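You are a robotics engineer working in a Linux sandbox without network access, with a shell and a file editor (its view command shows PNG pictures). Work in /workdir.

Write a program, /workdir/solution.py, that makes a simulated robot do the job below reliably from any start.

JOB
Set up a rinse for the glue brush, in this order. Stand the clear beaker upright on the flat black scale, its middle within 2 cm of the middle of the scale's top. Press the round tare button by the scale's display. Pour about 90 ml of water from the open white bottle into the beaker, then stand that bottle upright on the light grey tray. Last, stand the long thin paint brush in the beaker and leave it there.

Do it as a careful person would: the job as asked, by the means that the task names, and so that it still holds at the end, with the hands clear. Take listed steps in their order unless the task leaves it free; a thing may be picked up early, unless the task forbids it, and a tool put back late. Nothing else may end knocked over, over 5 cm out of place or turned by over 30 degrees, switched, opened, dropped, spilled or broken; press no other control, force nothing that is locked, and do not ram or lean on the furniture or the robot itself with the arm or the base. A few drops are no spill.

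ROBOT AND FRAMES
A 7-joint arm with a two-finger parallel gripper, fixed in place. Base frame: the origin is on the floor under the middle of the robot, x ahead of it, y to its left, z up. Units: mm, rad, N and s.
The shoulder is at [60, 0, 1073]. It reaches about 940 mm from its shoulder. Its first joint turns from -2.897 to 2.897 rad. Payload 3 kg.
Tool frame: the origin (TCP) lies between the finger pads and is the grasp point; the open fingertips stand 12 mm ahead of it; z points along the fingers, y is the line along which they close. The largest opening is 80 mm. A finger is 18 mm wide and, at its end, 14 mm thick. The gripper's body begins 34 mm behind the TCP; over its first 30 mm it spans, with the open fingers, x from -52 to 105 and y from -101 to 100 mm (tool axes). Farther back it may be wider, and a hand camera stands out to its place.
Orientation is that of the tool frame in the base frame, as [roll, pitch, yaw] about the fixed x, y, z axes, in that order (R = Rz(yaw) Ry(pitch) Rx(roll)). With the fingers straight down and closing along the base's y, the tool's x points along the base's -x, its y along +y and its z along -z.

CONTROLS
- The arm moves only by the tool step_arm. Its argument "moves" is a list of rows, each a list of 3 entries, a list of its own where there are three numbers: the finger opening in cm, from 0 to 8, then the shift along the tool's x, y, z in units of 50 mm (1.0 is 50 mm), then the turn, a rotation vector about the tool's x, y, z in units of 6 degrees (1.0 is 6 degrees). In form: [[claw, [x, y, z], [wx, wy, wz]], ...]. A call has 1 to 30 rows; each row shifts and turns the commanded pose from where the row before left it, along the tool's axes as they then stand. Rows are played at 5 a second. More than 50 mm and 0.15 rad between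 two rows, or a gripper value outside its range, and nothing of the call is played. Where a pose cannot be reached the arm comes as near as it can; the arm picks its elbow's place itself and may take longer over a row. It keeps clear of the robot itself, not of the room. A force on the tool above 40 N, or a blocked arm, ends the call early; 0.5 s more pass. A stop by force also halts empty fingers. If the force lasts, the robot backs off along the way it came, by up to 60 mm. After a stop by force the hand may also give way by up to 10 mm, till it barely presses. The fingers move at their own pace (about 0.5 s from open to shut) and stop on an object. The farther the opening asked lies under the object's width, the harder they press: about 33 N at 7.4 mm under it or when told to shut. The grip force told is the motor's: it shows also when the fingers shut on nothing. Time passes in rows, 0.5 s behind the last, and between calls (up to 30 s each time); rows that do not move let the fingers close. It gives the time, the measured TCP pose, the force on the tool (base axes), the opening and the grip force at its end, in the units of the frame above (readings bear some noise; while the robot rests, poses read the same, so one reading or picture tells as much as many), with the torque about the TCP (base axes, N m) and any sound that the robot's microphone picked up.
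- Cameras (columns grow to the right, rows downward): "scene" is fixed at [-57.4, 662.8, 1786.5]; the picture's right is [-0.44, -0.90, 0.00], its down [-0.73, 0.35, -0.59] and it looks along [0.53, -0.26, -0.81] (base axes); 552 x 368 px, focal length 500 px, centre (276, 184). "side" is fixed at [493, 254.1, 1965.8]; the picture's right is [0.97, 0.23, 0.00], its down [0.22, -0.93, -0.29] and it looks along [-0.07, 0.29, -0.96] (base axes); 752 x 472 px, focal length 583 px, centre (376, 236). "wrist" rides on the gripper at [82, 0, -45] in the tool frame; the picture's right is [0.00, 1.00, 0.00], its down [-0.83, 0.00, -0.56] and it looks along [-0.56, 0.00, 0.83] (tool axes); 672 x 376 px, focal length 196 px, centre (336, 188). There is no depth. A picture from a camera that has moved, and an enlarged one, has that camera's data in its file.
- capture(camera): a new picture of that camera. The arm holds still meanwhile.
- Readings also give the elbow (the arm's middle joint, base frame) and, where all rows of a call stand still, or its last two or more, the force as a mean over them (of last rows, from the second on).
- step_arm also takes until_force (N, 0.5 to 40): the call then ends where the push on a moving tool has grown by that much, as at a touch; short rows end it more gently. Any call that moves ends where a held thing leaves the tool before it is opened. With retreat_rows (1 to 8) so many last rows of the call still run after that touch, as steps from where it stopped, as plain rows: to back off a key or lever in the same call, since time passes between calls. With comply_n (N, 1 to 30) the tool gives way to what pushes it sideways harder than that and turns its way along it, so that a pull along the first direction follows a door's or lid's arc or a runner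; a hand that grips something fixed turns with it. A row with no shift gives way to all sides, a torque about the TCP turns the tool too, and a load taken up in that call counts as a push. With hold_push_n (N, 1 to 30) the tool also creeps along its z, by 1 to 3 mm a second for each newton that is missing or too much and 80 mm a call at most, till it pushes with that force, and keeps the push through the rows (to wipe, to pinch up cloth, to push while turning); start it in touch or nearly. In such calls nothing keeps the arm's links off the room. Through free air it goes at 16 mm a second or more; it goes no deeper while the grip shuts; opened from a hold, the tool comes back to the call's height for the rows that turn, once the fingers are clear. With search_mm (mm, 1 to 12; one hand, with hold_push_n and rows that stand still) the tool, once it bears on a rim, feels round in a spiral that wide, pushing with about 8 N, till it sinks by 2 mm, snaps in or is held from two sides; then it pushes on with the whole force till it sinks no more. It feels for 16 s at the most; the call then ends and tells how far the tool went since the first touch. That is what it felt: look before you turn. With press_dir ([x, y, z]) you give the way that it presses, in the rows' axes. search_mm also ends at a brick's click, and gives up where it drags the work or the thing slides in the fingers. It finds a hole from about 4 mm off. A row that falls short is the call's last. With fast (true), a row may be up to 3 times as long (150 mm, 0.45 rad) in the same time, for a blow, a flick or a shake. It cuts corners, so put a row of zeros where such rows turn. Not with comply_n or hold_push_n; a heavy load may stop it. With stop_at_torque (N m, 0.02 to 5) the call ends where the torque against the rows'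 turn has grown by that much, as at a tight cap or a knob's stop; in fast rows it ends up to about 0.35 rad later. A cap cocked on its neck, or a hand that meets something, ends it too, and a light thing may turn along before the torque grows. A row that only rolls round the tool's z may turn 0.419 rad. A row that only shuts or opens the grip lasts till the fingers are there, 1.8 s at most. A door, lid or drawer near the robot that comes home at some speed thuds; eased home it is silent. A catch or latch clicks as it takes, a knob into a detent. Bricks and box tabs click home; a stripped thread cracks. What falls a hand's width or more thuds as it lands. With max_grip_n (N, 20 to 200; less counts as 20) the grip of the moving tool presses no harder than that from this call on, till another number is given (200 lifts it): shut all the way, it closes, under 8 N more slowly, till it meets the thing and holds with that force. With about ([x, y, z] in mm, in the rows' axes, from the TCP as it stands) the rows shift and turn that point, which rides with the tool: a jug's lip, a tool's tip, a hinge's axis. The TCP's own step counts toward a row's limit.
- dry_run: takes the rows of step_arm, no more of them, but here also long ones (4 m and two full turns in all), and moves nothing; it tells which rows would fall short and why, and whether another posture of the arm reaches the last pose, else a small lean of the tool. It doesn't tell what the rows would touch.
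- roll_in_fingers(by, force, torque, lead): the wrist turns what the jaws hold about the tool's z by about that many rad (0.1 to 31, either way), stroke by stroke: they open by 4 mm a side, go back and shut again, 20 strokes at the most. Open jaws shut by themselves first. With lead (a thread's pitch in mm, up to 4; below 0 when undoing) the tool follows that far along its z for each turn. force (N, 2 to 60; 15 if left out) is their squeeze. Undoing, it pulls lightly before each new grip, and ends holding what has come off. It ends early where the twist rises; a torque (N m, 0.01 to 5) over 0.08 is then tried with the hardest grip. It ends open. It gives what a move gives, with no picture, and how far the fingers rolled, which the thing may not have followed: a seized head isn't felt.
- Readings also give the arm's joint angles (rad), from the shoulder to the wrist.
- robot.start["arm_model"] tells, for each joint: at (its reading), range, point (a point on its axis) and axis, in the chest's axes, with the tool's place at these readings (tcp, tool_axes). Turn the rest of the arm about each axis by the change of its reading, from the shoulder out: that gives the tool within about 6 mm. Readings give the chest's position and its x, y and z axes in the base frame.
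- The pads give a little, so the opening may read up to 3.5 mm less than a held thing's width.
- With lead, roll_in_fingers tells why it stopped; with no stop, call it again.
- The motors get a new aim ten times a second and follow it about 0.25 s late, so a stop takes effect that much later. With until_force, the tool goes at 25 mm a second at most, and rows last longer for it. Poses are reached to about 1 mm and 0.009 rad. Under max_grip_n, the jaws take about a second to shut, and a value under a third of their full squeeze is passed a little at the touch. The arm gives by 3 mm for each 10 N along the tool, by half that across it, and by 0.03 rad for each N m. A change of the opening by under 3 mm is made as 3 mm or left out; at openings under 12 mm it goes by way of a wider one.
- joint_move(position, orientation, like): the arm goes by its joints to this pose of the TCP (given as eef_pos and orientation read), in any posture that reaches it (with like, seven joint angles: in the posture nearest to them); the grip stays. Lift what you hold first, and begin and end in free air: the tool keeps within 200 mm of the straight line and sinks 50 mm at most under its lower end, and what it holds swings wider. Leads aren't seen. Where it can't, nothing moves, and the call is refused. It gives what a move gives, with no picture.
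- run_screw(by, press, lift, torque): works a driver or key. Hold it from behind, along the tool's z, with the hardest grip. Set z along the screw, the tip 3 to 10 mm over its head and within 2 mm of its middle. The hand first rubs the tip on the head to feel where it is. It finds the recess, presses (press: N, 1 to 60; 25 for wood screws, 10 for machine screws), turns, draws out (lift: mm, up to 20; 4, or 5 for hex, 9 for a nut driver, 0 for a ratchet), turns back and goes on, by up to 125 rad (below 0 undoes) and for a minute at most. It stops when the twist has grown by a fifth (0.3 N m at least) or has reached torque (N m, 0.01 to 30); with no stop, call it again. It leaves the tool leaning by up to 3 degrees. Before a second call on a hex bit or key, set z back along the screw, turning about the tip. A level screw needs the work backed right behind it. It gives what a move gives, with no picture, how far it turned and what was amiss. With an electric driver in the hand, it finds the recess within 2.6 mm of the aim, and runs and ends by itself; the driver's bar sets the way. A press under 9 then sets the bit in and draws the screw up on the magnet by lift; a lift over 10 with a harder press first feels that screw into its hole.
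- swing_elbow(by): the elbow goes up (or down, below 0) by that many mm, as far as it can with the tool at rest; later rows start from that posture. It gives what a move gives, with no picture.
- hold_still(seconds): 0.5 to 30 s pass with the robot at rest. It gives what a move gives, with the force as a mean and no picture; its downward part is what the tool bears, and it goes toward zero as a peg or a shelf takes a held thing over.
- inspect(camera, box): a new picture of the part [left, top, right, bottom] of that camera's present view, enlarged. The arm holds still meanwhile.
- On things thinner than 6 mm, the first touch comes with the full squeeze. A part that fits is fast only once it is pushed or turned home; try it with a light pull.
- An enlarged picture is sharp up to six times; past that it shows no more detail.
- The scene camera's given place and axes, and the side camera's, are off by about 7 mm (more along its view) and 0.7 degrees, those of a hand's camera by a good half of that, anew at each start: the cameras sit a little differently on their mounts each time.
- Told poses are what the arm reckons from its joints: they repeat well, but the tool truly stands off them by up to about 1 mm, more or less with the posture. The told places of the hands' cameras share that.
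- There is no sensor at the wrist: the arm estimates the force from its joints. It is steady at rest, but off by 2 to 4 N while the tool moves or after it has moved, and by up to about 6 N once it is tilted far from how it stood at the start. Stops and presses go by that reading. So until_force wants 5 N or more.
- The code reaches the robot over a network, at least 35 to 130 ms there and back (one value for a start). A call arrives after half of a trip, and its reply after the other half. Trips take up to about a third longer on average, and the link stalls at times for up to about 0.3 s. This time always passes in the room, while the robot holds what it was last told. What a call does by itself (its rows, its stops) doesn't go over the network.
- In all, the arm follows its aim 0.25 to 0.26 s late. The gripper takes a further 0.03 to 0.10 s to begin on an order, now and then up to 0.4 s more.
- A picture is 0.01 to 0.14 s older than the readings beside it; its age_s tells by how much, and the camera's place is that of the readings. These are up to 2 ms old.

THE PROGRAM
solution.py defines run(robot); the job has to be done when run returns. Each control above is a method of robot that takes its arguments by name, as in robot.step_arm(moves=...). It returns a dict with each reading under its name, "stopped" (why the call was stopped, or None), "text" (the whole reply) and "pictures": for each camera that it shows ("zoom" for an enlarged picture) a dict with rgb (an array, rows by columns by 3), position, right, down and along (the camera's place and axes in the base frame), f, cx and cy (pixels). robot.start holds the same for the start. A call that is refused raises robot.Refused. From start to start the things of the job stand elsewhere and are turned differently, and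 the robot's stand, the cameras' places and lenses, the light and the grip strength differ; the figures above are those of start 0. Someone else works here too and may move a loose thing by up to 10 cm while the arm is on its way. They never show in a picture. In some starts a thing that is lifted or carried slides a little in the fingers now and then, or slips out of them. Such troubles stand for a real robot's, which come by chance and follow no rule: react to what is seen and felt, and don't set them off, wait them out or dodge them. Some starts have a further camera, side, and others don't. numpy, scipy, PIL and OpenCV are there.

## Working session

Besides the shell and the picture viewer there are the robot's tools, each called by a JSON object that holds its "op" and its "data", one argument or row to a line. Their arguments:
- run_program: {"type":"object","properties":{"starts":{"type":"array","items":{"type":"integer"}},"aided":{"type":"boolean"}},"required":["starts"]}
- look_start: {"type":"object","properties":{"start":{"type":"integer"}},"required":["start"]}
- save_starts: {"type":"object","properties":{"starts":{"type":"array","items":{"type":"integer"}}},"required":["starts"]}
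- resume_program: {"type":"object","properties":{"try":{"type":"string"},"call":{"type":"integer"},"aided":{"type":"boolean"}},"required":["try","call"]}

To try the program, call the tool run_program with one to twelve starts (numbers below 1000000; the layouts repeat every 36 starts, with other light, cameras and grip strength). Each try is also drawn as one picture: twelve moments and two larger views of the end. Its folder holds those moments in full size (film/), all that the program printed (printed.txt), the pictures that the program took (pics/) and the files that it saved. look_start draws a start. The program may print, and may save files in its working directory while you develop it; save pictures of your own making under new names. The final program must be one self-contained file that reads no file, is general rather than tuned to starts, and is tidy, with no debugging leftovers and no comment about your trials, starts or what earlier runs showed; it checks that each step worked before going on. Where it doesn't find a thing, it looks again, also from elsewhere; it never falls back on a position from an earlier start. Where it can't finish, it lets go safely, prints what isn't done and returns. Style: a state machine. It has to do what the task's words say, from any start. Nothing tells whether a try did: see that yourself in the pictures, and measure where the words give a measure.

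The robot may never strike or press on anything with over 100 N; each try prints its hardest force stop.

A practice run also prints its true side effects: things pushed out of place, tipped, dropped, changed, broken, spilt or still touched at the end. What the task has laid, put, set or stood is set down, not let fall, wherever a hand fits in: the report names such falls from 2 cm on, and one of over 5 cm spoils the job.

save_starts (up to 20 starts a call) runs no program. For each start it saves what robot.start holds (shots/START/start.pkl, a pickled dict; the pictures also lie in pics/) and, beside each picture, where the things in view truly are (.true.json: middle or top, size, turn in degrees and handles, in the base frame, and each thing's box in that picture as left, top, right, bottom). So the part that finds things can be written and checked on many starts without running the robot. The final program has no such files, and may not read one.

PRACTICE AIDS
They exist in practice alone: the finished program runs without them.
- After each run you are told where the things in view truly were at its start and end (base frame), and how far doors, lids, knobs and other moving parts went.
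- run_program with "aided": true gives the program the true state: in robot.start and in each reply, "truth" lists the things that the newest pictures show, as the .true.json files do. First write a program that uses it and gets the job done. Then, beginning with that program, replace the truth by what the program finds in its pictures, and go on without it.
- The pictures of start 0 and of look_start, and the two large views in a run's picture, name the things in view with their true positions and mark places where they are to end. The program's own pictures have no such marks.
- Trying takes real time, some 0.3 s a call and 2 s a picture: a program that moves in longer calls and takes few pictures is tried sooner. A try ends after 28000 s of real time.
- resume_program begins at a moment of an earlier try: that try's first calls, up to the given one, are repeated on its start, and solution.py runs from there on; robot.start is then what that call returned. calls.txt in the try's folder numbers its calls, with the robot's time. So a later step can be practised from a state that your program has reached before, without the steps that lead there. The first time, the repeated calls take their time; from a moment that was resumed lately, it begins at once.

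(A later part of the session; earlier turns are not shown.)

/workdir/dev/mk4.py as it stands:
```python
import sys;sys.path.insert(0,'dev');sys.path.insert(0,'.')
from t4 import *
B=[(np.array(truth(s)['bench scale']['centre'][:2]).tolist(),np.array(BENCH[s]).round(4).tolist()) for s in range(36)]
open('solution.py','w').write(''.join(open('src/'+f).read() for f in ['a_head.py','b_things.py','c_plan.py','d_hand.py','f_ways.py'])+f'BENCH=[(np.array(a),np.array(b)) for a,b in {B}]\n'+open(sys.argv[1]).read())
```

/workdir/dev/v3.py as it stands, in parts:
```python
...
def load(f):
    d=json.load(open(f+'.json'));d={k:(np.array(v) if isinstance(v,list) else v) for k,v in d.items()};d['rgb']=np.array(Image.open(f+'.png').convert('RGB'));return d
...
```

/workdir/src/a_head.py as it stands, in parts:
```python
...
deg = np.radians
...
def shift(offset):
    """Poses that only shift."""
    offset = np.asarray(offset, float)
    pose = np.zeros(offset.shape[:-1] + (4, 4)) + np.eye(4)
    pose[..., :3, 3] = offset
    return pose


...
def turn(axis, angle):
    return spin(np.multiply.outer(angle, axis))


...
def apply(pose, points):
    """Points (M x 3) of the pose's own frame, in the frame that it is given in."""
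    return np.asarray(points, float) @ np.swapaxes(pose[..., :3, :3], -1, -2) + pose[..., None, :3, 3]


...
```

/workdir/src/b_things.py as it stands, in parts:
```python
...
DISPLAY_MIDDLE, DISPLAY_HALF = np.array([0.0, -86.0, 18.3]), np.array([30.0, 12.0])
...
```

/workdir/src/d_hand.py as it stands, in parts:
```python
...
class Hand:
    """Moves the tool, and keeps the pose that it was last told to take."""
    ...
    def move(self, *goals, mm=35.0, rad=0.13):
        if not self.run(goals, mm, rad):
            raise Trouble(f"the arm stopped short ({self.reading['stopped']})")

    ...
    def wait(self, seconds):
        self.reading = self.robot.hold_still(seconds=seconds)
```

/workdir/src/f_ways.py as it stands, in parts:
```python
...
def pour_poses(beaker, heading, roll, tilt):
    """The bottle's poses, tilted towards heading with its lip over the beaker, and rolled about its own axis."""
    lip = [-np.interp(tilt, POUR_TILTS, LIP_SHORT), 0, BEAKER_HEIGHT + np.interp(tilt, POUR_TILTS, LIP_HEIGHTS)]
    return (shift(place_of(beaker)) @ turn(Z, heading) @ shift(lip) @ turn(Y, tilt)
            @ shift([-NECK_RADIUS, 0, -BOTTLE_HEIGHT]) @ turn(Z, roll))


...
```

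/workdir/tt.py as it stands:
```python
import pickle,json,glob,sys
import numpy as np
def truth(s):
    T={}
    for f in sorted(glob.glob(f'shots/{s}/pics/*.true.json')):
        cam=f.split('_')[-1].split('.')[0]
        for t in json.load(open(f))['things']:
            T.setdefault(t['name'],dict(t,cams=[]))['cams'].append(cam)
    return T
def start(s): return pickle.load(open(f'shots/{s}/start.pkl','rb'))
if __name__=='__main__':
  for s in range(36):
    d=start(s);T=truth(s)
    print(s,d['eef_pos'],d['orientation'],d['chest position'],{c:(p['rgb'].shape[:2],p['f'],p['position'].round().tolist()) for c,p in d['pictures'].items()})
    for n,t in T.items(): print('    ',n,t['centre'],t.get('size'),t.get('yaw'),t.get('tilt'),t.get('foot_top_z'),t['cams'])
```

```bash
cd /workdir; ls runs/008_start5 | head; cut -c1-260 runs/008_start5/log.txt
```

```text
calls.txt
film
film.png
log.txt
out.pkl
pics
printed.txt
solution.py
beaker [8.4] [10.2]
at 11.7 [542.4, 547.6, 955.2] F [1.5, 1.1, 0.8] None M [-0.31, 0.18, 0.11] w 80.0 0.0 None []
shut 12.9 [542.1, 547.7, 955.1] F [1.4, 1.1, 0.7] [1.45, 1.12, 0.74] M [-0.3, 0.18, 0.12] w 57.8 28.4 None []
{'name': 'beaker', 'centre': [542.0, 547.0, 938.0], 'size': [60.0, 58.0, 75.0], 'yaw': 106.0, 'tilt': 0, 'foot_top_z': [900.0, 975.0]}
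lifted 13.9 [542.2, 547.9, 971.0] F [2.5, -0.8, -1.1] None M [0.05, 0.16, 0.0] w 57.8 29.6 None []
{'name': 'beaker', 'centre': [542.0, 547.0, 953.0], 'size': [60.0, 58.0, 75.0], 'yaw': 106.0, 'tilt': 0, 'foot_top_z': [916.0, 991.0]}
above 17.1 [596.1, 363.8, 1000.3] F [0.8, 0.7, 1.2] None M [-0.2, 0.07, -0.02] w 57.8 28.6 None []
{'name': 'beaker', 'centre': [596.0, 363.0, 982.0], 'size': [60.0, 58.0, 75.0], 'yaw': 91.0, 'tilt': 0, 'foot_top_z': [945.0, 1020.0]}
down 20.4 [595.9, 364.4, 973.1] F [0.0, -0.1, 0.4] None M [-0.02, -0.04, 0.16] w 57.8 29.2 stopped in row 9: the force on the tool changed by as much as was asked; the commanded pose now lies on the row's line, as far along as the tool got []
[596. 364. 973.]
{'name': 'beaker', 'centre': [596.0, 364.0, 956.0], 'size': [60.0, 58.0, 75.0], 'yaw': 91.0, 'tilt': 0, 'foot_top_z': [918.0, 993.0]}
{'name': 'beaker', 'centre': [596.0, 364.0, 956.0], 'size': [60.0, 58.0, 75.0], 'yaw': 91.0, 'tilt': 0, 'foot_top_z': [918.0, 993.0]}
pressed 33.8 [550.7, 272.6, 931.0] F [0.5, -0.4, 4.1] None M [0.0, 0.11, 0.1] w 0.0 15.4 stopped in row 10: the force on the tool changed by as much as was asked; the commanded pose now lies on the row's line, as far along as the tool got ['heard: click']
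[550.6 272.6 921. ]
bottle [5.] [19.6]
at 47.4 [266.1, 389.0, 985.0] F [0.9, 2.9, 1.4] None M [-0.21, 0.22, -0.17] w 80.0 0.1 None []
shut 48.7 [266.1, 389.1, 985.1] F [1.0, 3.3, 1.3] [1.1, 3.29, 1.41] M [-0.21, 0.2, -0.19] w 57.8 29.2 None []
{'name': 'rinse water bottle', 'centre': [270.0, 387.0, 974.0], 'size': [60.0, 60.0, 148.0], 'yaw': -106.0, 'tilt': 0, 'foot_top_z': [900.0, 1048.0]}
lifted 49.7 [266.5, 389.6, 1000.4] F [1.6, 2.8, -2.7] None M [-0.21, -0.17, -0.29] w 57.8 28.9 None []
{'name': 'rinse water bottle', 'centre': [270.0, 388.0, 989.0], 'size': [60.0, 60.0, 148.0], 'yaw': -106.0, 'tilt': 0, 'foot_top_z': [915.0, 1063.0]}
pour [330.   0.] 3.96220054014274 19.62598419189453
a54 57.2 [535.4, 400.0, 1020.0] F [0.4, -0.2, -1.3] None M [-0.04, -0.04, -0.08] w 57.8 29.3 None []
a56 60.1 [535.2, 400.1, 1018.8] F [-0.4, 0.4, -1.3] None M [-0.06, -0.13, 0.0] w 57.8 29.0 None []
{'name': 'rinse water bottle', 'centre': [529.0, 404.0, 1010.0], 'size': [60.0, 60.0, 148.0], 'yaw': -112.0, 'tilt': 56, 'foot_top_z': [938.0, 1081.0]}
a58 63.1 [534.4, 400.8, 1017.5] F [1.8, 1.2, -2.5] None M [-0.13, 0.16, 0.04] w 57.8 29.3 None []
a60 66.0 [534.7, 400.1, 1015.8] F [0.6, -1.5, -0.8] None M [0.05, 0.07, -0.02] w 57.8 29.3 None []
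{'name': 'rinse water bottle', 'centre': [528.0, 404.0, 1007.0], 'size': [60.0, 60.0, 148.0], 'yaw': -113.0, 'tilt': 60, 'foot_top_z': [939.0, 1076.0]}
a62 68.9 [534.6, 400.5, 1014.6] F [-0.1, -0.7, -1.6] None M [0.03, -0.07, 0.09] w 57.7 29.2 None []
a64 71.8 [534.7, 400.1, 1013.3] F [2.6, 0.2, -1.5] None M [-0.05, 0.13, 0.07] w 57.8 29.2 None []
{'name': 'rinse water bottle', 'centre': [528.0, 404.0, 1005.0], 'size': [60.0, 60.0, 148.0], 'yaw': -114.0, 'tilt': 64, 'foot_top_z': [940.0, 1070.0]}
a66 74.8 [535.2, 399.6, 1013.7] F [-0.9, 0.6, -2.1] None M [-0.16, -0.16, -0.01] w 57.7 29.0 None []
a68 77.7 [534.6, 400.4, 1013.8] F [1.6, 1.9, -1.5] None M [-0.27, 0.12, 0.18] w 57.7 28.3 None []
{'name': 'rinse water bottle', 'centre': [527.0, 405.0, 1006.0], 'size': [60.0, 60.0, 148.0], 'yaw': -115.0, 'tilt': 68, 'foot_top_z': [945.0, 1067.0]}
a69 80.7 [533.8, 400.4, 1014.3] F [1.8, 1.4, -0.4] None M [-0.15, 0.09, 0.04] w 57.7 28.4 None []
a70 83.6 [534.0, 400.1, 1014.5] F [2.2, -0.1, -1.5] None M [-0.04, 0.12, -0.01] w 57.7 28.7 None []
a71 86.5 [534.1, 400.3, 1014.2] F [1.6, -2.2, -0.3] None M [0.17, 0.09, 0.03] w 57.7 29.8 None []
a72 89.4 [533.8, 400.7, 1015.4] F [0.3, 0.2, -3.1] None M [-0.07, -0.07, -0.02] w 57.7 29.2 None []
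{'name': 'rinse water bottle', 'centre': [526.0, 405.0, 1008.0], 'size': [60.0, 60.0, 148.0], 'yaw': -115.0, 'tilt': 72, 'foot_top_z': [950.0, 1066.0]}
a73 92.3 [534.3, 400.7, 1016.3] F [1.8, -0.9, -2.5] None M [0.05, 0.03, -0.05] w 57.7 28.8 None []
a74 95.2 [533.9, 400.9, 1016.4] F [0.8, -0.6, -1.4] None M [-0.02, -0.09, -0.15] w 57.7 29.4 None []
a75 98.1 [534.1, 400.6, 1016.1] F [0.0, -1.7, -0.9] None M [0.04, -0.16, -0.08] w 57.7 29.2 None []
a76 101.1 [534.1, 400.7, 1016.7] F [2.7, 0.4, -0.5] None M [-0.19, 0.02, 0.02] w 57.7 29.1 None []
{'name': 'rinse water bottle', 'centre': [526.0, 406.0, 1010.0], 'size': [60.0, 60.0, 148.0], 'yaw': -116.0, 'tilt': 76, 'foot_top_z': [957.0, 1063.0]}
a77 104.0 [534.3, 400.9, 1016.5] F [1.0, -0.7, -2.7] None M [-0.01, 0.03, 0.06] w 57.7 28.9 None []
a78 107.0 [534.5, 400.3, 1017.2] F [0.5, -1.6, -1.4] None M [0.0, 0.01, 0.05] w 57.7 28.9 None []
a79 109.8 [534.0, 400.3, 1016.5] F [2.3, -0.9, -1.0] None M [-0.01, 0.12, 0.13] w 57.7 29.5 None []
a80 112.8 [534.2, 400.5, 1017.6] F [1.4, -0.7, -1.0] None M [0.0, 0.04, 0.08] w 57.7 28.5 None []
{'name': 'rinse water bottle', 'centre': [525.0, 406.0, 1012.0], 'size': [60.0, 60.0, 148.0], 'yaw': -117.0, 'tilt': 80, 'foot_top_z': [963.0, 1061.0]}
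a81 115.7 [534.4, 400.3, 1018.8] F [1.5, -2.9, -1.7] None M [0.18, 0.12, -0.02] w 57.7 29.0 None []
a82 118.7 [534.3, 400.5, 1019.8] F [0.4, -2.1, -1.2] None M [0.14, -0.03, 0.03] w 57.7 28.7 None []
a83 121.5 [534.6, 400.1, 1020.5] F [1.6, -0.5, -2.2] None M [0.04, 0.12, 0.14] w 57.7 29.1 None []
a84 124.4 [534.5, 400.2, 1022.2] F [1.4, -0.3, -3.1] None M [-0.04, 0.18, 0.17] w 57.7 28.7 None []
{'name': 'rinse water bottle', 'centre': [526.0, 406.0, 1017.0], 'size': [60.0, 60.0, 148.0], 'yaw': -118.0, 'tilt': 84, 'foot_top_z': [973.0, 1061.0]}
above 134.7 [312.3, 568.3, 1029.9] F [1.5, 4.1, -2.4] None M [-0.35, -0.08, -0.56] w 57.7 28.9 None []
{'name': 'rinse water bottle', 'centre': [316.0, 568.0, 1019.0], 'size': [60.0, 60.0, 148.0], 'yaw': -76.0, 'tilt': 0, 'foot_top_z': [945.0, 1094.0]}
down 137.8 [312.7, 568.0, 992.2] F [1.7, 4.1, 2.8] None M [-0.35, 0.23, -0.27] w 57.7 29.1 stopped in row 6: the force on the tool changed by as much as was asked; the commanded pose now lies on the row's line, as far along as the tool got []
[312.2 568.  989.8]
{'name': 'rinse water bottle', 'centre': [317.0, 568.0, 981.0], 'size': [60.0, 60.0, 148.0], 'yaw': -76.0, 'tilt': 0, 'foot_top_z': [907.0, 1055.0]}
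{'name': 'rinse water bottle', 'centre': [317.0, 568.0, 981.0], 'size': [60.0, 60.0, 148.0], 'yaw': -76.0, 'tilt': 0, 'foot_top_z': [907.0, 1055.0]}
brush [3.4] [34.6]
at 150.4 [104.4, 586.8, 915.5] F [2.1, 1.3, 1.2] None M [-0.31, 0.24, 0.03] w 39.7 0.0 None []
shut 151.6 [104.3, 586.7, 915.3] F [2.0, 1.2, 0.9] [2.03, 1.28, 1.02] M [-0.28, 0.23, 0.04] w 5.8 29.4 None []
{'name': 'small paint brush', 'centre': [119.0, 611.0, 905.0], 'size': [225.0, 9.0, 10.0], 'yaw': 60.0, 'tilt': 1, 'foot_top_z': [900.0, 910.0]}
lifted 152.6 [104.6, 586.7, 930.5] F [-0.5, -0.6, 0.3] None M [-0.08, -0.08, -0.14] w 5.8 29.3 None []
{'name': 'small paint brush', 'centre': [119.0, 611.0, 920.0], 'size': [225.0, 9.0, 10.0], 'yaw': 60.0, 'tilt': 1, 'foot_top_z': [915.0, 925.0]}
{'name': 'small paint brush', 'centre': [581.0, 423.0, 1144.0], 'size': [225.0, 9.0, 10.0], 'yaw': -75.0, 'tilt': 73, 'foot_top_z': [1035.0, 1253.0]}
in 161.7 [590.5, 384.8, 1059.5] F [2.6, -0.3, 0.5] None M [-0.03, 0.16, 0.41] w 5.8 29.6 None []
leant 163.3 [586.1, 400.6, 1052.5] F [2.7, -0.6, 1.1] None M [-0.06, -0.06, 0.37] w 5.8 28.9 None []
{'name': 'small paint brush', 'centre': [587.0, 398.0, 1022.0], 'size': [225.0, 9.0, 10.0], 'yaw': -75.0, 'tilt': 63, 'foot_top_z': [920.0, 1125.0]}
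{'name': 'small paint brush', 'centre': [587.0, 396.0, 1018.0], 'size': [225.0, 9.0, 10.0], 'yaw': -75.0, 'tilt': 60, 'foot_top_z': [919.0, 1118.0]}
{'name': 'small paint brush', 'centre': [587.0, 396.0, 1018.0], 'size': [225.0, 9.0, 10.0], 'yaw': -75.0, 'tilt': 60, 'foot_top_z': [919.0, 1118.0]}
```

View /workdir/runs/008_start5/film.png

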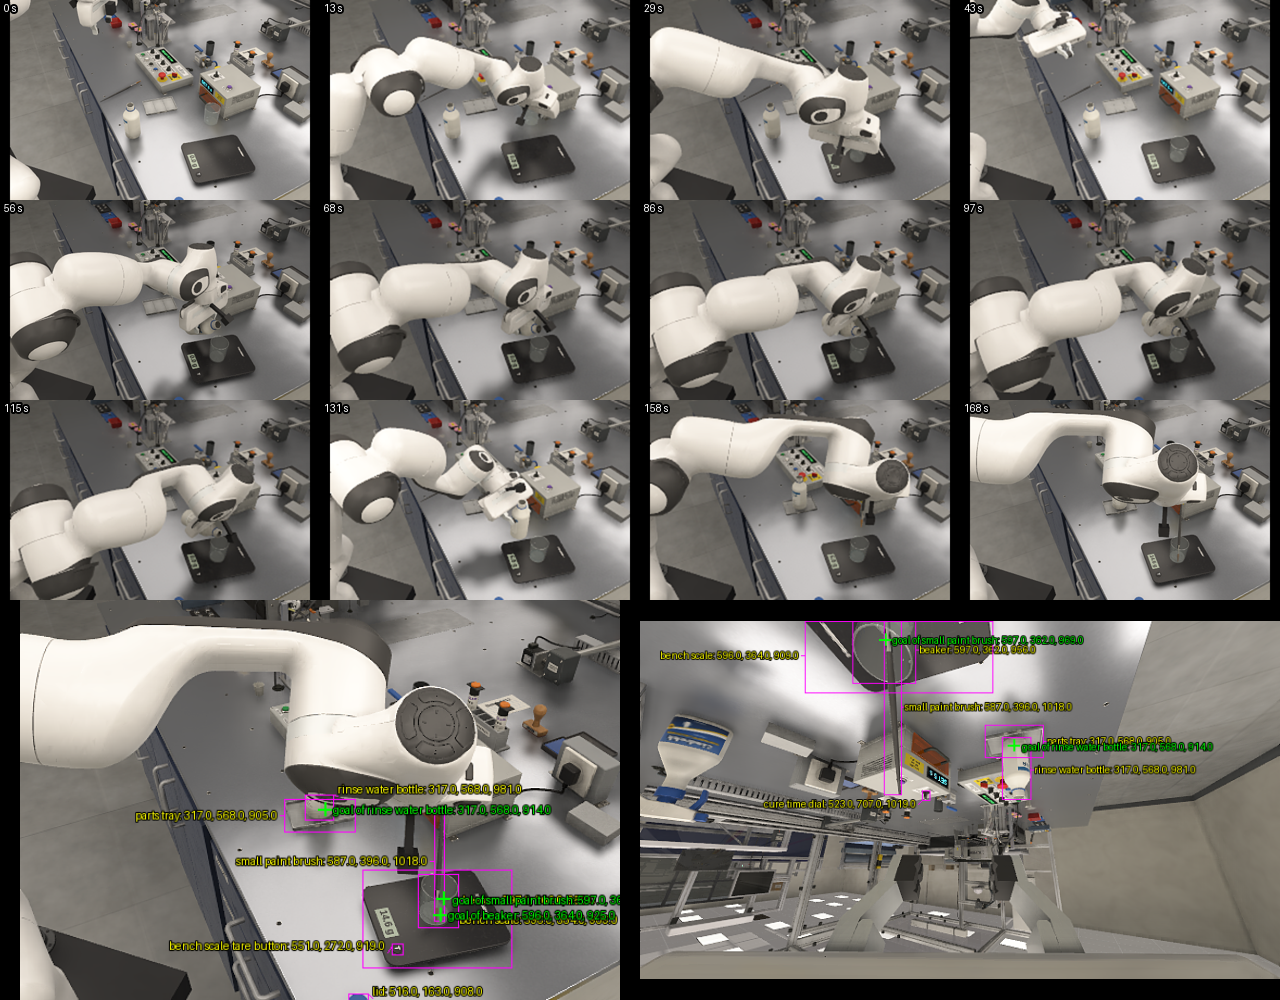

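```bash
cd /workdir; cat dev/mont.py; cat > dev/v8.py <<'E'
import sys,pickle,cv2,numpy as np;sys.path.insert(0,'dev')
L=pickle.load(open(sys.argv[1]+'/out.pkl','rb'));tags=sys.argv[3].split(',');w=int(sys.argv[2]);ims=[]
for l in L:
    if l[0] in tags:
        im=l[1]['rgb'];im=cv2.resize(im,(w,int(w*.6)),interpolation=cv2.INTER_AREA).copy();cv2.putText(im,l[0],(3,14),0,.5,(255,0,0),1);ims.append(im)
c=1344//w
while len(ims)%c: ims.append(ims[0]*0)
cv2.imwrite('/tmp/m.png',np.vstack([np.hstack(ims[i:i+c]) for i in range(0,len(ims),c)])[...,::-1])
E
python dev/v8.py runs/008_start5 336 "d,d54,d76+,d80+,d81+,d82,d82+,d83,d83+,d84,d84+,dside,dend,pour50"
```

```text
import sys
from PIL import Image
def mont(files,out,cols=3,w=None):
    ims=[Image.open(f).convert('RGB') if isinstance(f,str) else Image.fromarray(f) for f in files]
    if w: ims=[i.resize((w,int(i.height*w/i.width)),Image.LANCZOS) for i in ims]
    W=max(i.width for i in ims);H=max(i.height for i in ims)
    rows=(len(ims)+cols-1)//cols
    M=Image.new('RGB',(W*cols,H*rows))
    for k,i in enumerate(ims): M.paste(i,(W*(k%cols),H*(k//cols)))
    M.save(out)
if __name__=='__main__':
    mont(sys.argv[4:],sys.argv[1],int(sys.argv[2]),int(sys.argv[3]) or None)
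```

View /tmp/m.png

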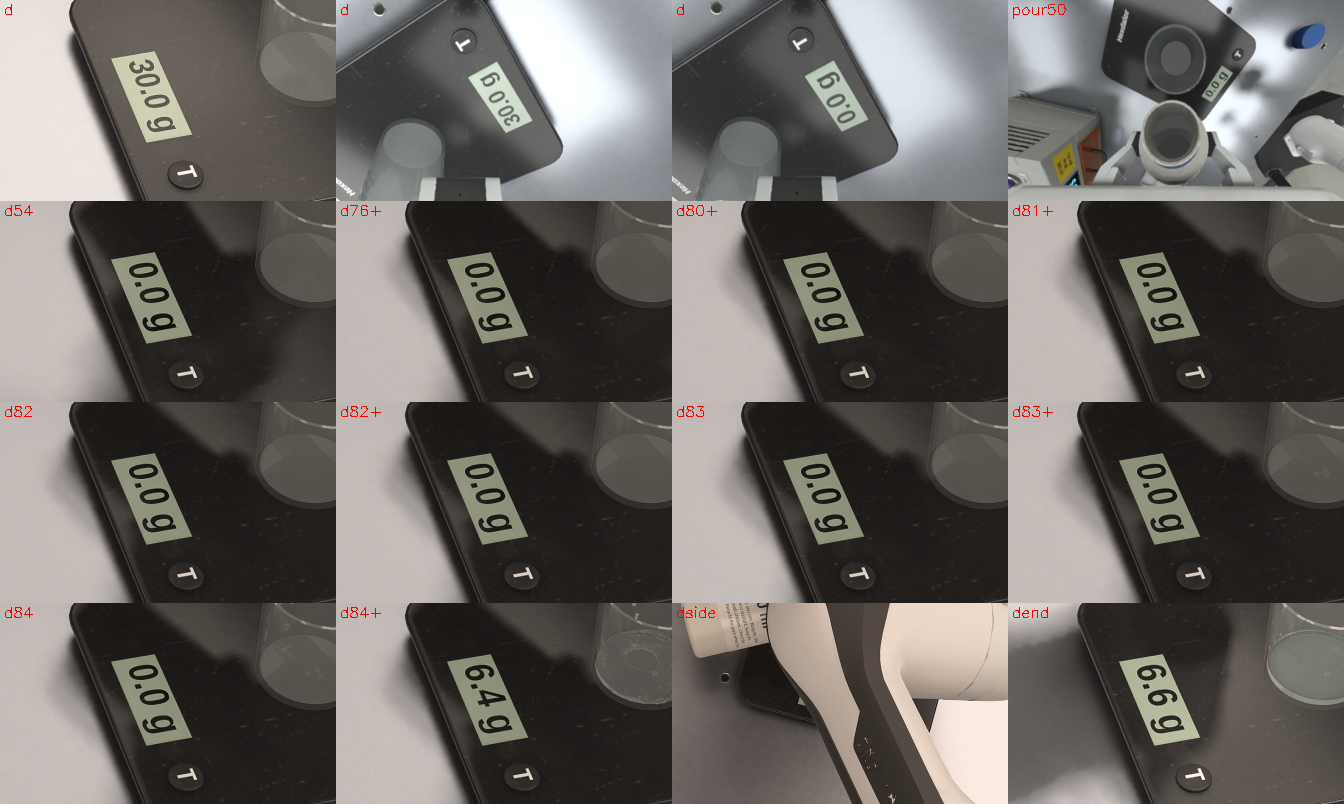

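```bash
cd /workdir; python dev/v8.py runs/008_start5 448 "beaker near,beaker at,beaker above,bottle near,bottle at,pour0,pour72,pour84,bottle above,brush near,brush shut,brush above,brush in,brush left,beaker left"; tail -5 runs/008_start5/calls.txt; grep -n "" runs/008_start5/calls.txt | sed -n '135,152p'
```

```text
182 164.5 s step_arm
183 166.3 s step_arm
184 166.3 s capture
185 167.8 s step_arm
186 167.9 s capture
135:135 115.7 s step_arm
136:136 115.8 s inspect
137:137 117.8 s hold_still
138:138 117.9 s inspect
139:139 118.7 s step_arm
140:140 118.7 s inspect
141:141 120.8 s hold_still
142:142 120.8 s inspect
143:143 121.5 s step_arm
144:144 121.6 s inspect
145:145 123.7 s hold_still
146:146 123.7 s inspect
147:147 124.4 s step_arm
148:148 124.5 s inspect
149:149 126.5 s hold_still
150:150 126.6 s inspect
151:151 126.6 s capture
152:152 126.7 s inspect
```

View /tmp/m.png

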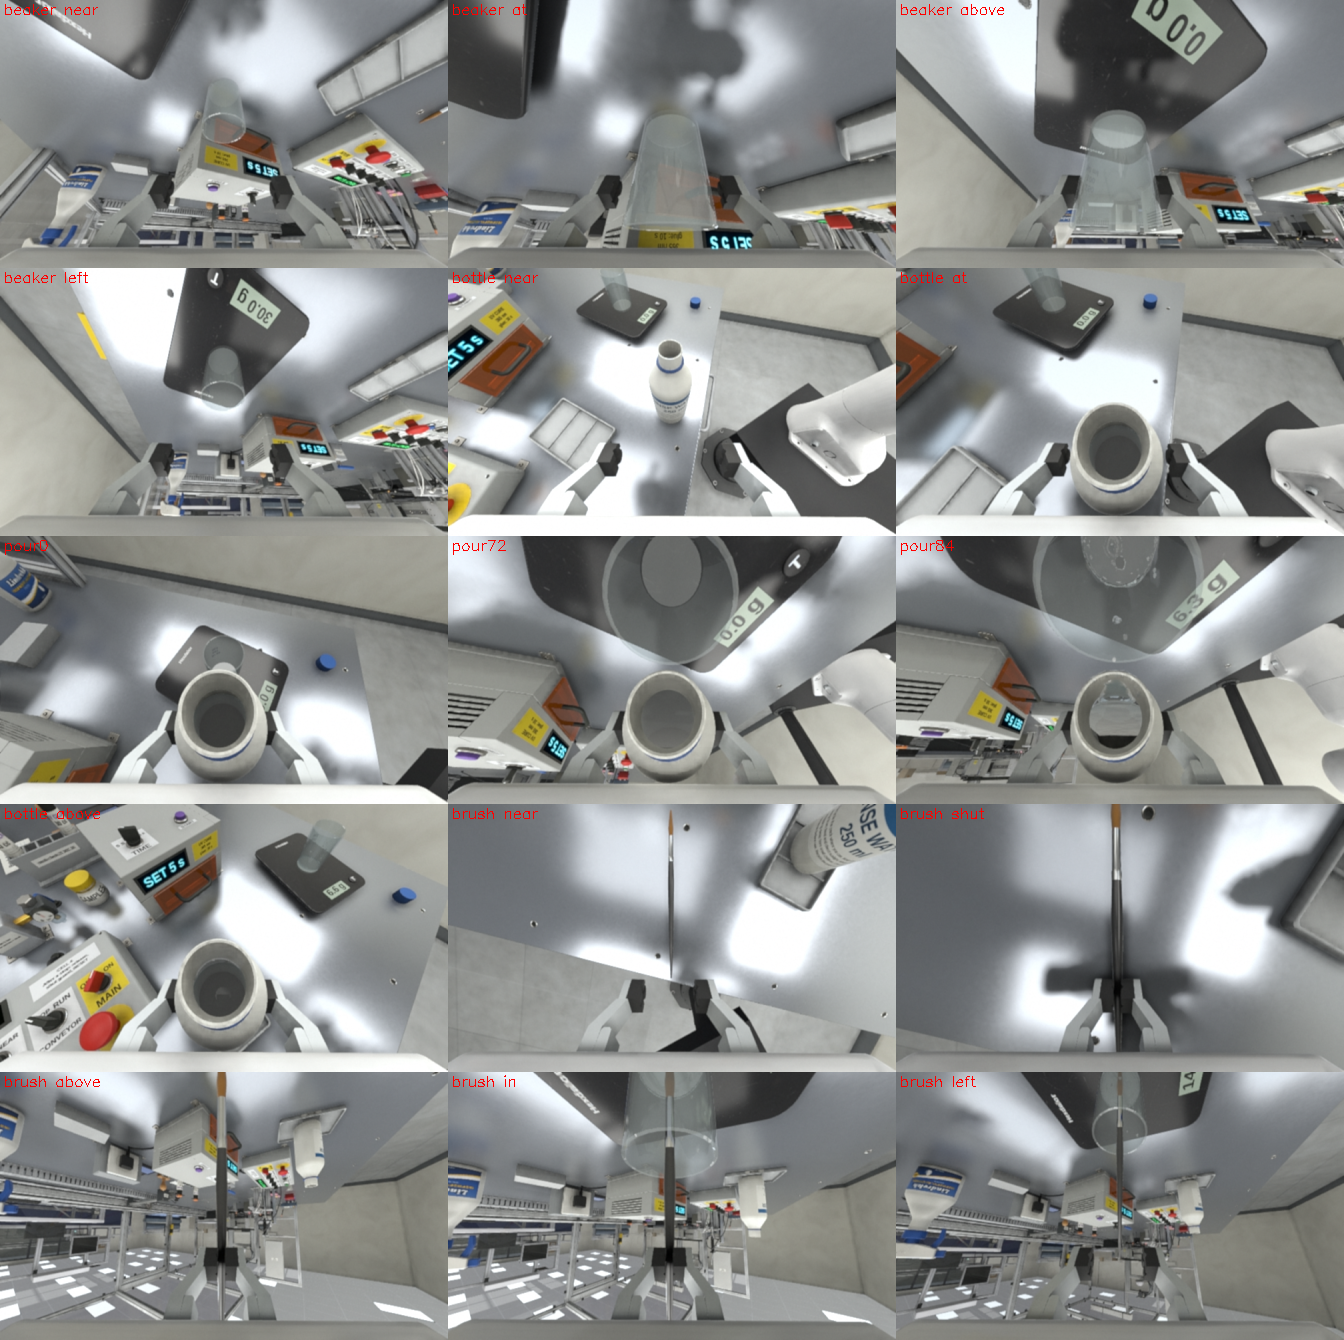

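```bash
cd /workdir; cat > dev/e5.py <<'E'

import pickle
def proj(pic,P):
    d=np.asarray(P,float)-pic['position'];w=d@pic['along']
    return np.stack([pic['cx']+pic['f']*(d@pic['right'])/w,pic['cy']+pic['f']*(d@pic['down'])/w],-1)
def run(robot):
    hand=Hand(robot);hand.opening=0.;LOG=[]
    sc=robot.capture(camera='scene')['pictures']['scene']
    S=shift([596,364,900])@turn(Z,deg(-59));disp=apply(S,[DISPLAY_MIDDLE])[0]
    def zoom(tag):
        H,W=sc['rgb'].shape[:2];u,v=proj(sc,disp);a,b=W/12,H/12
        z=robot.inspect(camera='scene',box=[int(u-a),int(v-b),int(u+a),int(v+b)])['pictures']['zoom']
        LOG.append((tag,z,hand.pose,hand.reading['t']))
    B=shift([596,364,918]);h=deg(330)
    g=np.linalg.inv(hand.aim)@pour_poses(B,h,0,deg(84))
    try:
        for a in range(85,99):
            hand.move(pour_poses(B,h,0,deg(a))@np.linalg.inv(g));zoom(f'{a}')
            for k in range(3): hand.wait(0.5);zoom(f'{a}')
            LOG.append((f'w{a}',robot.capture(camera='wrist')['pictures']['wrist'],hand.pose,0))
        hand.move(*[pour_poses(B,h,0,deg(a))@np.linalg.inv(g) for a in (80,65,50)],mm=20,rad=.08);zoom('end')
    finally:
        pickle.dump(LOG,open('out.pkl','wb'))
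E
python dev/mk4.py dev/e5.py
```

```text
(no output)
```

{"op": "resume_program", "data": {
  "try": "008_start5",
  "call": 149
}}

```text
start 5: the program ran to its end; ended at 188 s after 129 calls; force stops 0; side effects: water bottle tipped; water bottle is still touched; picture: runs/009_start5/film.png
truly, at the start (base frame, mm): beaker middle [542.0, 547.0, 938.0], turned 106.0 degrees; bench scale middle [596.0, 364.0, 909.0], turned -59.0 degrees; bench scale tare button middle [551.0, 272.0, 919.0], slid to -0.0 (shut 0.0, open 2.0); rinse water bottle middle [270.0, 387.0, 974.0], turned -106.0 degrees; parts tray middle [317.0, 568.0, 905.0], turned 33.0 degrees; small paint brush middle [119.0, 611.0, 905.0], turned 59.0 degrees; red emergency stop button middle [285.0, 702.0, 965.0], slid to 0.0 (shut 0.0, open 6.0); blue reset button middle [232.0, 762.0, 950.0], slid to -0.0 (shut 0.0, open 3.0); black camera button middle [197.0, 798.0, 950.0], slid to -0.0 (shut 0.0, open 3.0); main switch middle [334.0, 737.0, 954.0], turned to 90.0 degrees (shut 0.0, open 90.0); conveyor switch middle [291.0, 779.0, 954.0], turned to 0.0 degrees (shut 0.0, open 70.0)
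truly, at the end (base frame, mm): beaker middle [596.0, 364.0, 956.0], turned 91.0 degrees; bench scale middle [596.0, 364.0, 909.0], turned -59.0 degrees; bench scale tare button middle [551.0, 272.0, 919.0], slid to -0.0 (shut 0.0, open 2.0); rinse water bottle middle [531.0, 403.0, 1014.0], turned -111.0 degrees; parts tray middle [317.0, 568.0, 905.0], turned 33.0 degrees; small paint brush middle [119.0, 611.0, 905.0], turned 59.0 degrees; purple start button middle [587.0, 643.0, 1015.0], slid to -0.0 (shut 0.0, open 3.0); lid middle [516.0, 163.0, 908.0], turned -45.0 degrees; curing drawer middle [548.0, 668.0, 927.0], slid to 0.0 (shut 0.0, open 115.0); top right drawer middle [421.0, 396.0, 748.0], slid to 0.0 (shut 0.0, open 360.0); cure time dial middle [523.0, 707.0, 1019.0], turned to 0.0 degrees (shut 0.0, open 110.0); red emergency stop button middle [285.0, 702.0, 965.0], slid to 0.0 (shut 0.0, open 6.0); main switch middle [334.0, 737.0, 954.0], turned to 90.0 degrees (shut 0.0, open 90.0); curing box cord middle [749.0, 770.0, 909.0]
truly, parts that move: bench scale tare button slides from 0 (shut) to 2 (open) mm: -0 at the start, -0 to 1.5 on the way, -0 at the end; red emergency stop button slides from 0 (shut) to 6 (open) mm: 0 at the start, 0 to 0 on the way, 0 at the end; blue reset button slides from 0 (shut) to 3 (open) mm: -0 at the start, -0 to -0 on the way, -0 at the end; black camera button slides from 0 (shut) to 3 (open) mm: -0 at the start, -0 to -0 on the way, -0 at the end; main switch turns from 0 (shut) to 90 (open) degrees: 90 at the start, 90 to 90 on the way, 90 at the end; conveyor switch turns from 0 (shut) to 70 (open) degrees: 0 at the start, 0 to 0 on the way, 0 at the end; purple start button slides from 0 (shut) to 3 (open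) mm: -0 at the start, -0 to -0 on the way, -0 at the end; cure time dial turns from 0 (shut) to 110 (open) degrees: 0 at the start, 0 to 0 on the way, 0 at the end
```

```bash
cd /workdir; cat > dev/v9.py <<'E'
import sys,pickle;sys.path.insert(0,'dev');sys.path.insert(0,'.')
from t4 import *
from base import proj
def rect(pic,S,s=3,w=(40,16)):
    a,b=np.meshgrid(np.arange(-w[0],w[0],1/s),-np.arange(-w[1],w[1],1/s))
    P=apply(S,np.stack([a,b,0*a],-1).reshape(-1,3)+DISPLAY_MIDDLE);uv=proj(pic,P).reshape(a.shape+(2,)).astype(np.float32)
    return cv2.remap(pic['rgb'],uv[...,0],uv[...,1],cv2.INTER_LINEAR)
if __name__=='__main__':
    L=pickle.load(open('runs/009_start5/out.pkl','rb'));S=shift([596,364,900])@turn(Z,deg(-59));ims=[]
    for l in L:
        im=rect(l[1],S,1.6,(60,25)).copy();cv2.putText(im,f'{l[0]} {l[3]}',(3,12),0,.4,(255,0,0),1);ims.append(im)
    c=5
    while len(ims)%c: ims.append(ims[0]*0)
    cv2.imwrite('/tmp/m.png',np.vstack([np.hstack(ims[i:i+c]) for i in range(0,len(ims),c)])[...,::-1])
E
python dev/v9.py
```

```text
(no output)
```

View /tmp/m.png

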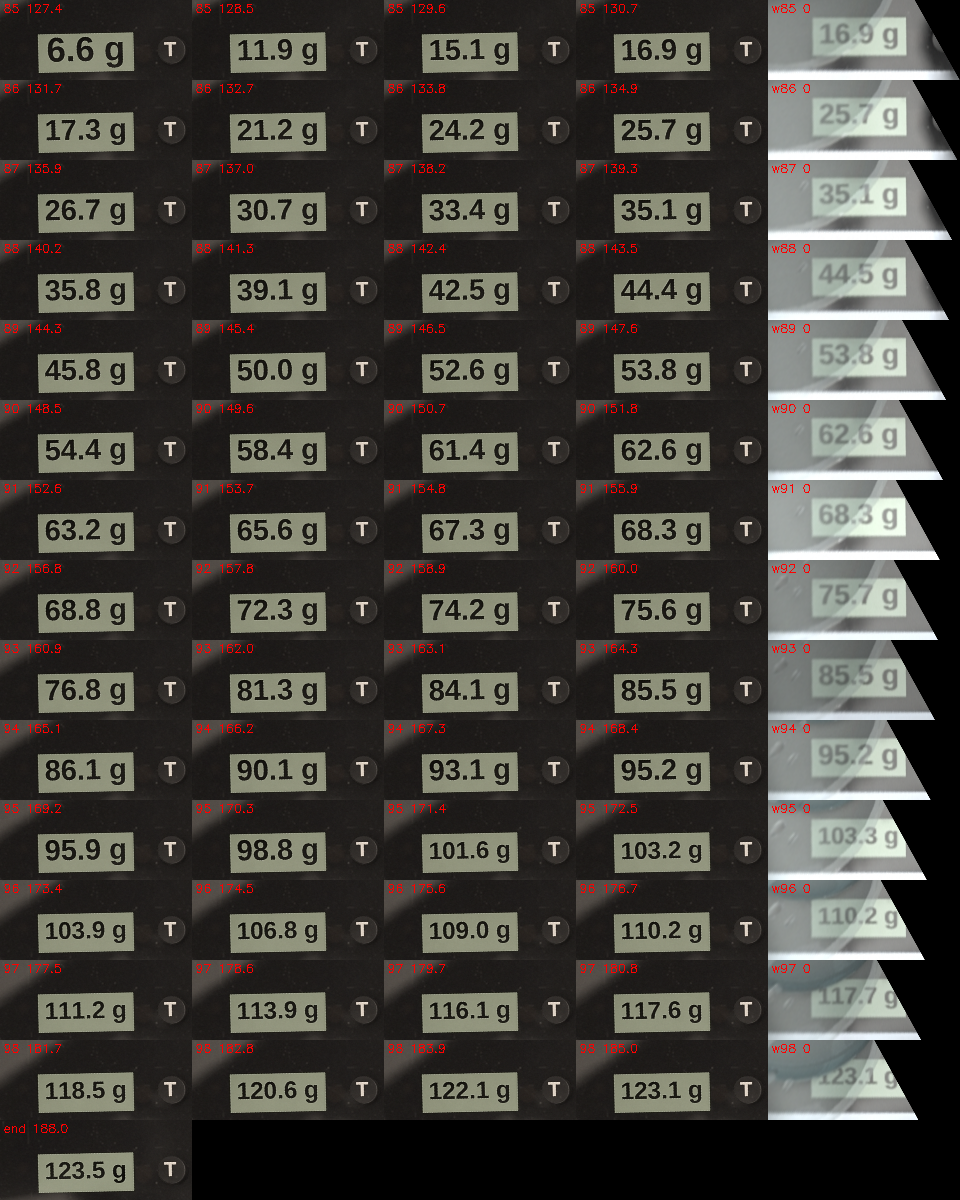

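```bash
cd /workdir; cat dev/cal1.py dev/v1.py dev/e3.py; python - <<'E'
import pickle,numpy as np
L=pickle.load(open('runs/008_start5/out.pkl','rb'))
p=L[0][1];print({k:v for k,v in p.items() if k!='rgb'})
for s in range(0,36,3):
    d=pickle.load(open(f'shots/{s}/start.pkl','rb'));w=d['pictures']['wrist'];print(s,d['eef_pos'],d['orientation'],w['rgb'].shape,w['f'],d['pictures']['scene']['rgb'].shape,d['pictures']['scene']['f'])
E
```

```text
import sys;sys.path.insert(0,'dev');sys.path.insert(0,'.')
from base import *
from scipy.optimize import least_squares
np.set_printoptions(precision=2,suppress=True,linewidth=170)
def axes(p): return np.stack([p['right'],p['down'],p['along']],1)
def feats(pic,z=930,s=1.2):
    xs=np.arange(-200,1100,s);ys=np.arange(-500,1100,s)
    P=np.stack(list(np.meshgrid(xs,ys))+[np.full((len(ys),len(xs)),z)],-1)
    uv=proj(pic,P).astype(np.float32)
    g=cv2.cvtColor(pic['rgb'],cv2.COLOR_RGB2GRAY)
    im=cv2.remap(g,uv[...,0]-.5,uv[...,1]-.5,cv2.INTER_CUBIC)
    m=np.ones(g.shape,np.uint8);m[:5]=0;m[340:]=0;m[:,:5]=0;m[:,-5:]=0
    k=pic['f']/196
    m[235:,110:275]=0;m[235:,397:560]=0
    mk=cv2.remap(m,uv[...,0],uv[...,1],cv2.INTER_NEAREST)*(((P-pic['position'])@pic['along'])>50)
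    sift=cv2.SIFT_create(contrastThreshold=0.03)
    kp=sift.detect(im,mk.astype(np.uint8))
    kp=list({k.pt:cv2.KeyPoint(k.pt[0],k.pt[1],k.size,0,k.response,k.octave) for k in kp if k.size<12}.values())
    kp,d=sift.compute(im,kp)
    W=np.array([[xs[0]+(k.pt[0]-.25)*s,ys[0]+(k.pt[1]-.25)*s,z] for k in kp])
    return W,proj(pic,W),d
def match(A,B):
    D=np.linalg.norm(A[2][:,None]-B[2][None],axis=2)
    D[np.linalg.norm(A[0][:,None]-B[0][None],axis=2)>130]=1e3
    j=D.argmin(1);i=np.arange(len(j));srt=np.sort(D,1)
    ok=(D.argmin(0)[j]==i)&(srt[:,0]<0.8*srt[:,1])&(srt[:,0]<300)
    return i[ok],j[ok]
def rays(pic,uv,x):
    n=(uv-[pic['cx']+x[8],pic['cy']+x[9]])/(pic['f']*(1+x[6]/100));n=n*[1,1+x[10]/100]
    n=n*(1+x[7]/100*(n**2).sum(1,keepdims=True))
    A=axes(pic);d=np.c_[n,np.ones(len(n))]@(A@Rot.from_rotvec(np.radians(x[3:6])).as_matrix()).T
    return pic['position']+A@x[:3],d/np.linalg.norm(d,axis=1)[:,None]
if __name__=='__main__':
  for s in (0,8,13,25,100,103):
    o=pickle.load(open(f'runs/007_start{s}/out.pkl','rb'));V=[v[0] for v in o['views']]
    t=time.time();F=[feats(p) for p in V];M=[]
    for a in range(len(V)):
        for b in range(a):
            i,j=match(F[a],F[b])
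            if len(i): M.append((V[a],F[a][1][i],V[b],F[b][1][j]))
    def res(x):
        out=[]
        for pa,ua,pb,ub in M:
            ca,da=rays(pa,ua,x);cb,db=rays(pb,ub,x);bl=(cb-ca)/np.linalg.norm(cb-ca)
            e=np.cross(da,db)@bl
            out.append(e/np.sqrt((np.cross(da,bl)**2).sum(1)+(np.cross(db,bl)**2).sum(1))*196)
        return np.concatenate(out)
    print(s,[len(m[1]) for m in M],round(time.time()-t,1))
    for name,sig in [('7',[4,4,4,.4,.4,.4,5,1e-3,1e-3,1e-3,1e-3]),('11',[4,4,4,.4,.4,.4,5,3,5,5,2])]:
        x=np.zeros(11);sig=np.array(sig)
        for sc in (6,3,1.5,.7,.4,.4):
            w=1/np.sqrt(1+(res(x)/sc)**2)
            r=least_squares(lambda x:np.r_[res(x)*w/sc,x/sig],x,x_scale=sig);x=r.x
        e=res(x);print('  ',name,x,'inl',(abs(e)<1).sum(),len(e),'med',np.median(abs(e)).round(3));print('      sd',np.sqrt(np.diag(np.linalg.inv(r.jac.T@r.jac))))
import sys;sys.path.insert(0,'dev')
from base import *;from mont import mont
o=pickle.load(open('runs/005_start0/out.pkl','rb'))
def ortho(pic,O,a,b,ar,br,s,step=20):
    A=np.arange(ar[0],ar[1],1/s);Bb=np.arange(br[1],br[0],-1/s)
    P=O+A[None,:,None]*a+Bb[:,None,None]*b
    uv=proj(pic,P).astype(np.float32)-0.5
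    im=cv2.remap(pic['rgb'],uv[...,0],uv[...,1],cv2.INTER_LINEAR).copy()
    ov=im.copy()
    for x in range(int(np.ceil(ar[0]/step))*step,ar[1],step):
        c=int((x-ar[0])*s);cv2.line(ov,(c,0),(c,im.shape[0]),(255,0,0) if x==0 else (0,160,255),1);cv2.putText(im,str(x),(c+1,10),0,0.33,(255,255,0))
    for y in range(int(np.ceil(br[0]/step))*step,br[1],step):
        c=int((br[1]-y)*s);cv2.line(ov,(0,c),(im.shape[1],c),(255,0,0) if y==0 else (0,160,255),1);cv2.putText(im,str(y),(0,c-1),0,0.33,(255,255,0))
    return cv2.addWeighted(im,0.7,ov,0.3,0)
if __name__=='__main__':
    pic,p,R=o['y'];i1=ortho(pic,p,R[:,0],R[:,2],(-130,140),(-260,30),2.6)
    pic,p,R=o['x'];i2=ortho(pic,p,R[:,1],R[:,2],(-130,140),(-260,30),2.6)
    pic,p,R=o['sb'];c=np.array([469,296,900.]);d=c-pic['position'];d[2]=0;d/=np.linalg.norm(d)
    mont([i1,i2,o['b1'][0]['rgb']],'/tmp/m.png',3)
def run(robot):
    b=B(robot);p=b.pics['scene']
    W=p['position']+p['along']*(900-p['position'][2])/p['along'][2]
    a0=np.arctan2(W[1],W[0]-60)
    print(list(b.pics))
    out={'start':robot.start,'views':[]}
    for da,rho,z,dh,tilt in [(-32,470,1230,0,22),(0,520,1200,-70,30),(0,400,1250,0,-10),(0,520,1200,70,30),(32,470,1230,0,22)]:
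        a=a0+np.radians(da)
        P=np.array([60+rho*np.cos(a),rho*np.sin(a),z])
        b.go(P,toolR(a+np.pi+np.radians(dh),np.radians(tilt)))
        pic=b.cap('wrist')
        zs=[robot.inspect(camera='wrist',box=box)['pictures']['zoom'] for box in ([168,60,504,248],)]
        out['views'].append((pic,zs,b.p,b.R))
    out['T']=b.T
    pickle.dump(out,open('out.pkl','wb'))
{'position': array([ 414.6,  317.2, 1232.2]), 'right': array([-9.665e-01,  2.565e-01,  3.000e-04]), 'down': array([0.1576, 0.5927, 0.7899]), 'along': array([ 0.2024,  0.7635, -0.6133]), 'f': 196.0, 'cx': 336.0, 'cy': 188.0, 'age_s': 0.13}
0 [424.1, 82.7, 1223.5] [3.142, 0.0, 3.142] (376, 672, 3) 196.0 (368, 552, 3) 500.2
3 [109.5, 400.6, 1295.9] [3.142, 0.0, 3.141] (376, 672, 3) 196.0 (368, 552, 3) 322.2
6 [172.2, 493.8, 1295.1] [-3.142, 0.0, -3.142] (376, 672, 3) 196.0 (368, 552, 3) 483.3
9 [464.8, 48.0, 1285.9] [3.141, -0.002, -3.142] (376, 672, 3) 196.0 (368, 552, 3) 464.9
12 [284.3, 438.6, 1309.5] [-3.142, -0.003, 3.141] (376, 672, 3) 196.0 (368, 552, 3) 345.3
15 [131.5, 467.1, 1313.9] [3.141, -0.002, 3.14] (376, 672, 3) 196.0 (368, 552, 3) 497.5
18 [59.4, 382.2, 1316.5] [-3.141, 0.0, 3.141] (376, 672, 3) 196.0 (368, 552, 3) 431.4
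21 [254.7, 333.1, 1293.5] [3.14, 0.002, 3.141] (376, 672, 3) 196.0 (368, 552, 3) 505.5
24 [380.1, 251.8, 1251.5] [-3.141, 0.002, -3.142] (376, 672, 3) 196.0 (368, 552, 3) 345.8
27 [433.9, 296.8, 1292.5] [-3.141, 0.0, 3.142] (376, 672, 3) 196.0 (368, 552, 3) 419.9
30 [252.0, 405.3, 1256.1] [-3.14, 0.0, -3.14] (376, 672, 3) 196.0 (368, 552, 3) 340.4
33 [146.0, 455.2, 1234.1] [3.142, 0.0, 3.141] (376, 672, 3) 196.0 (368, 552, 3) 361.5
```

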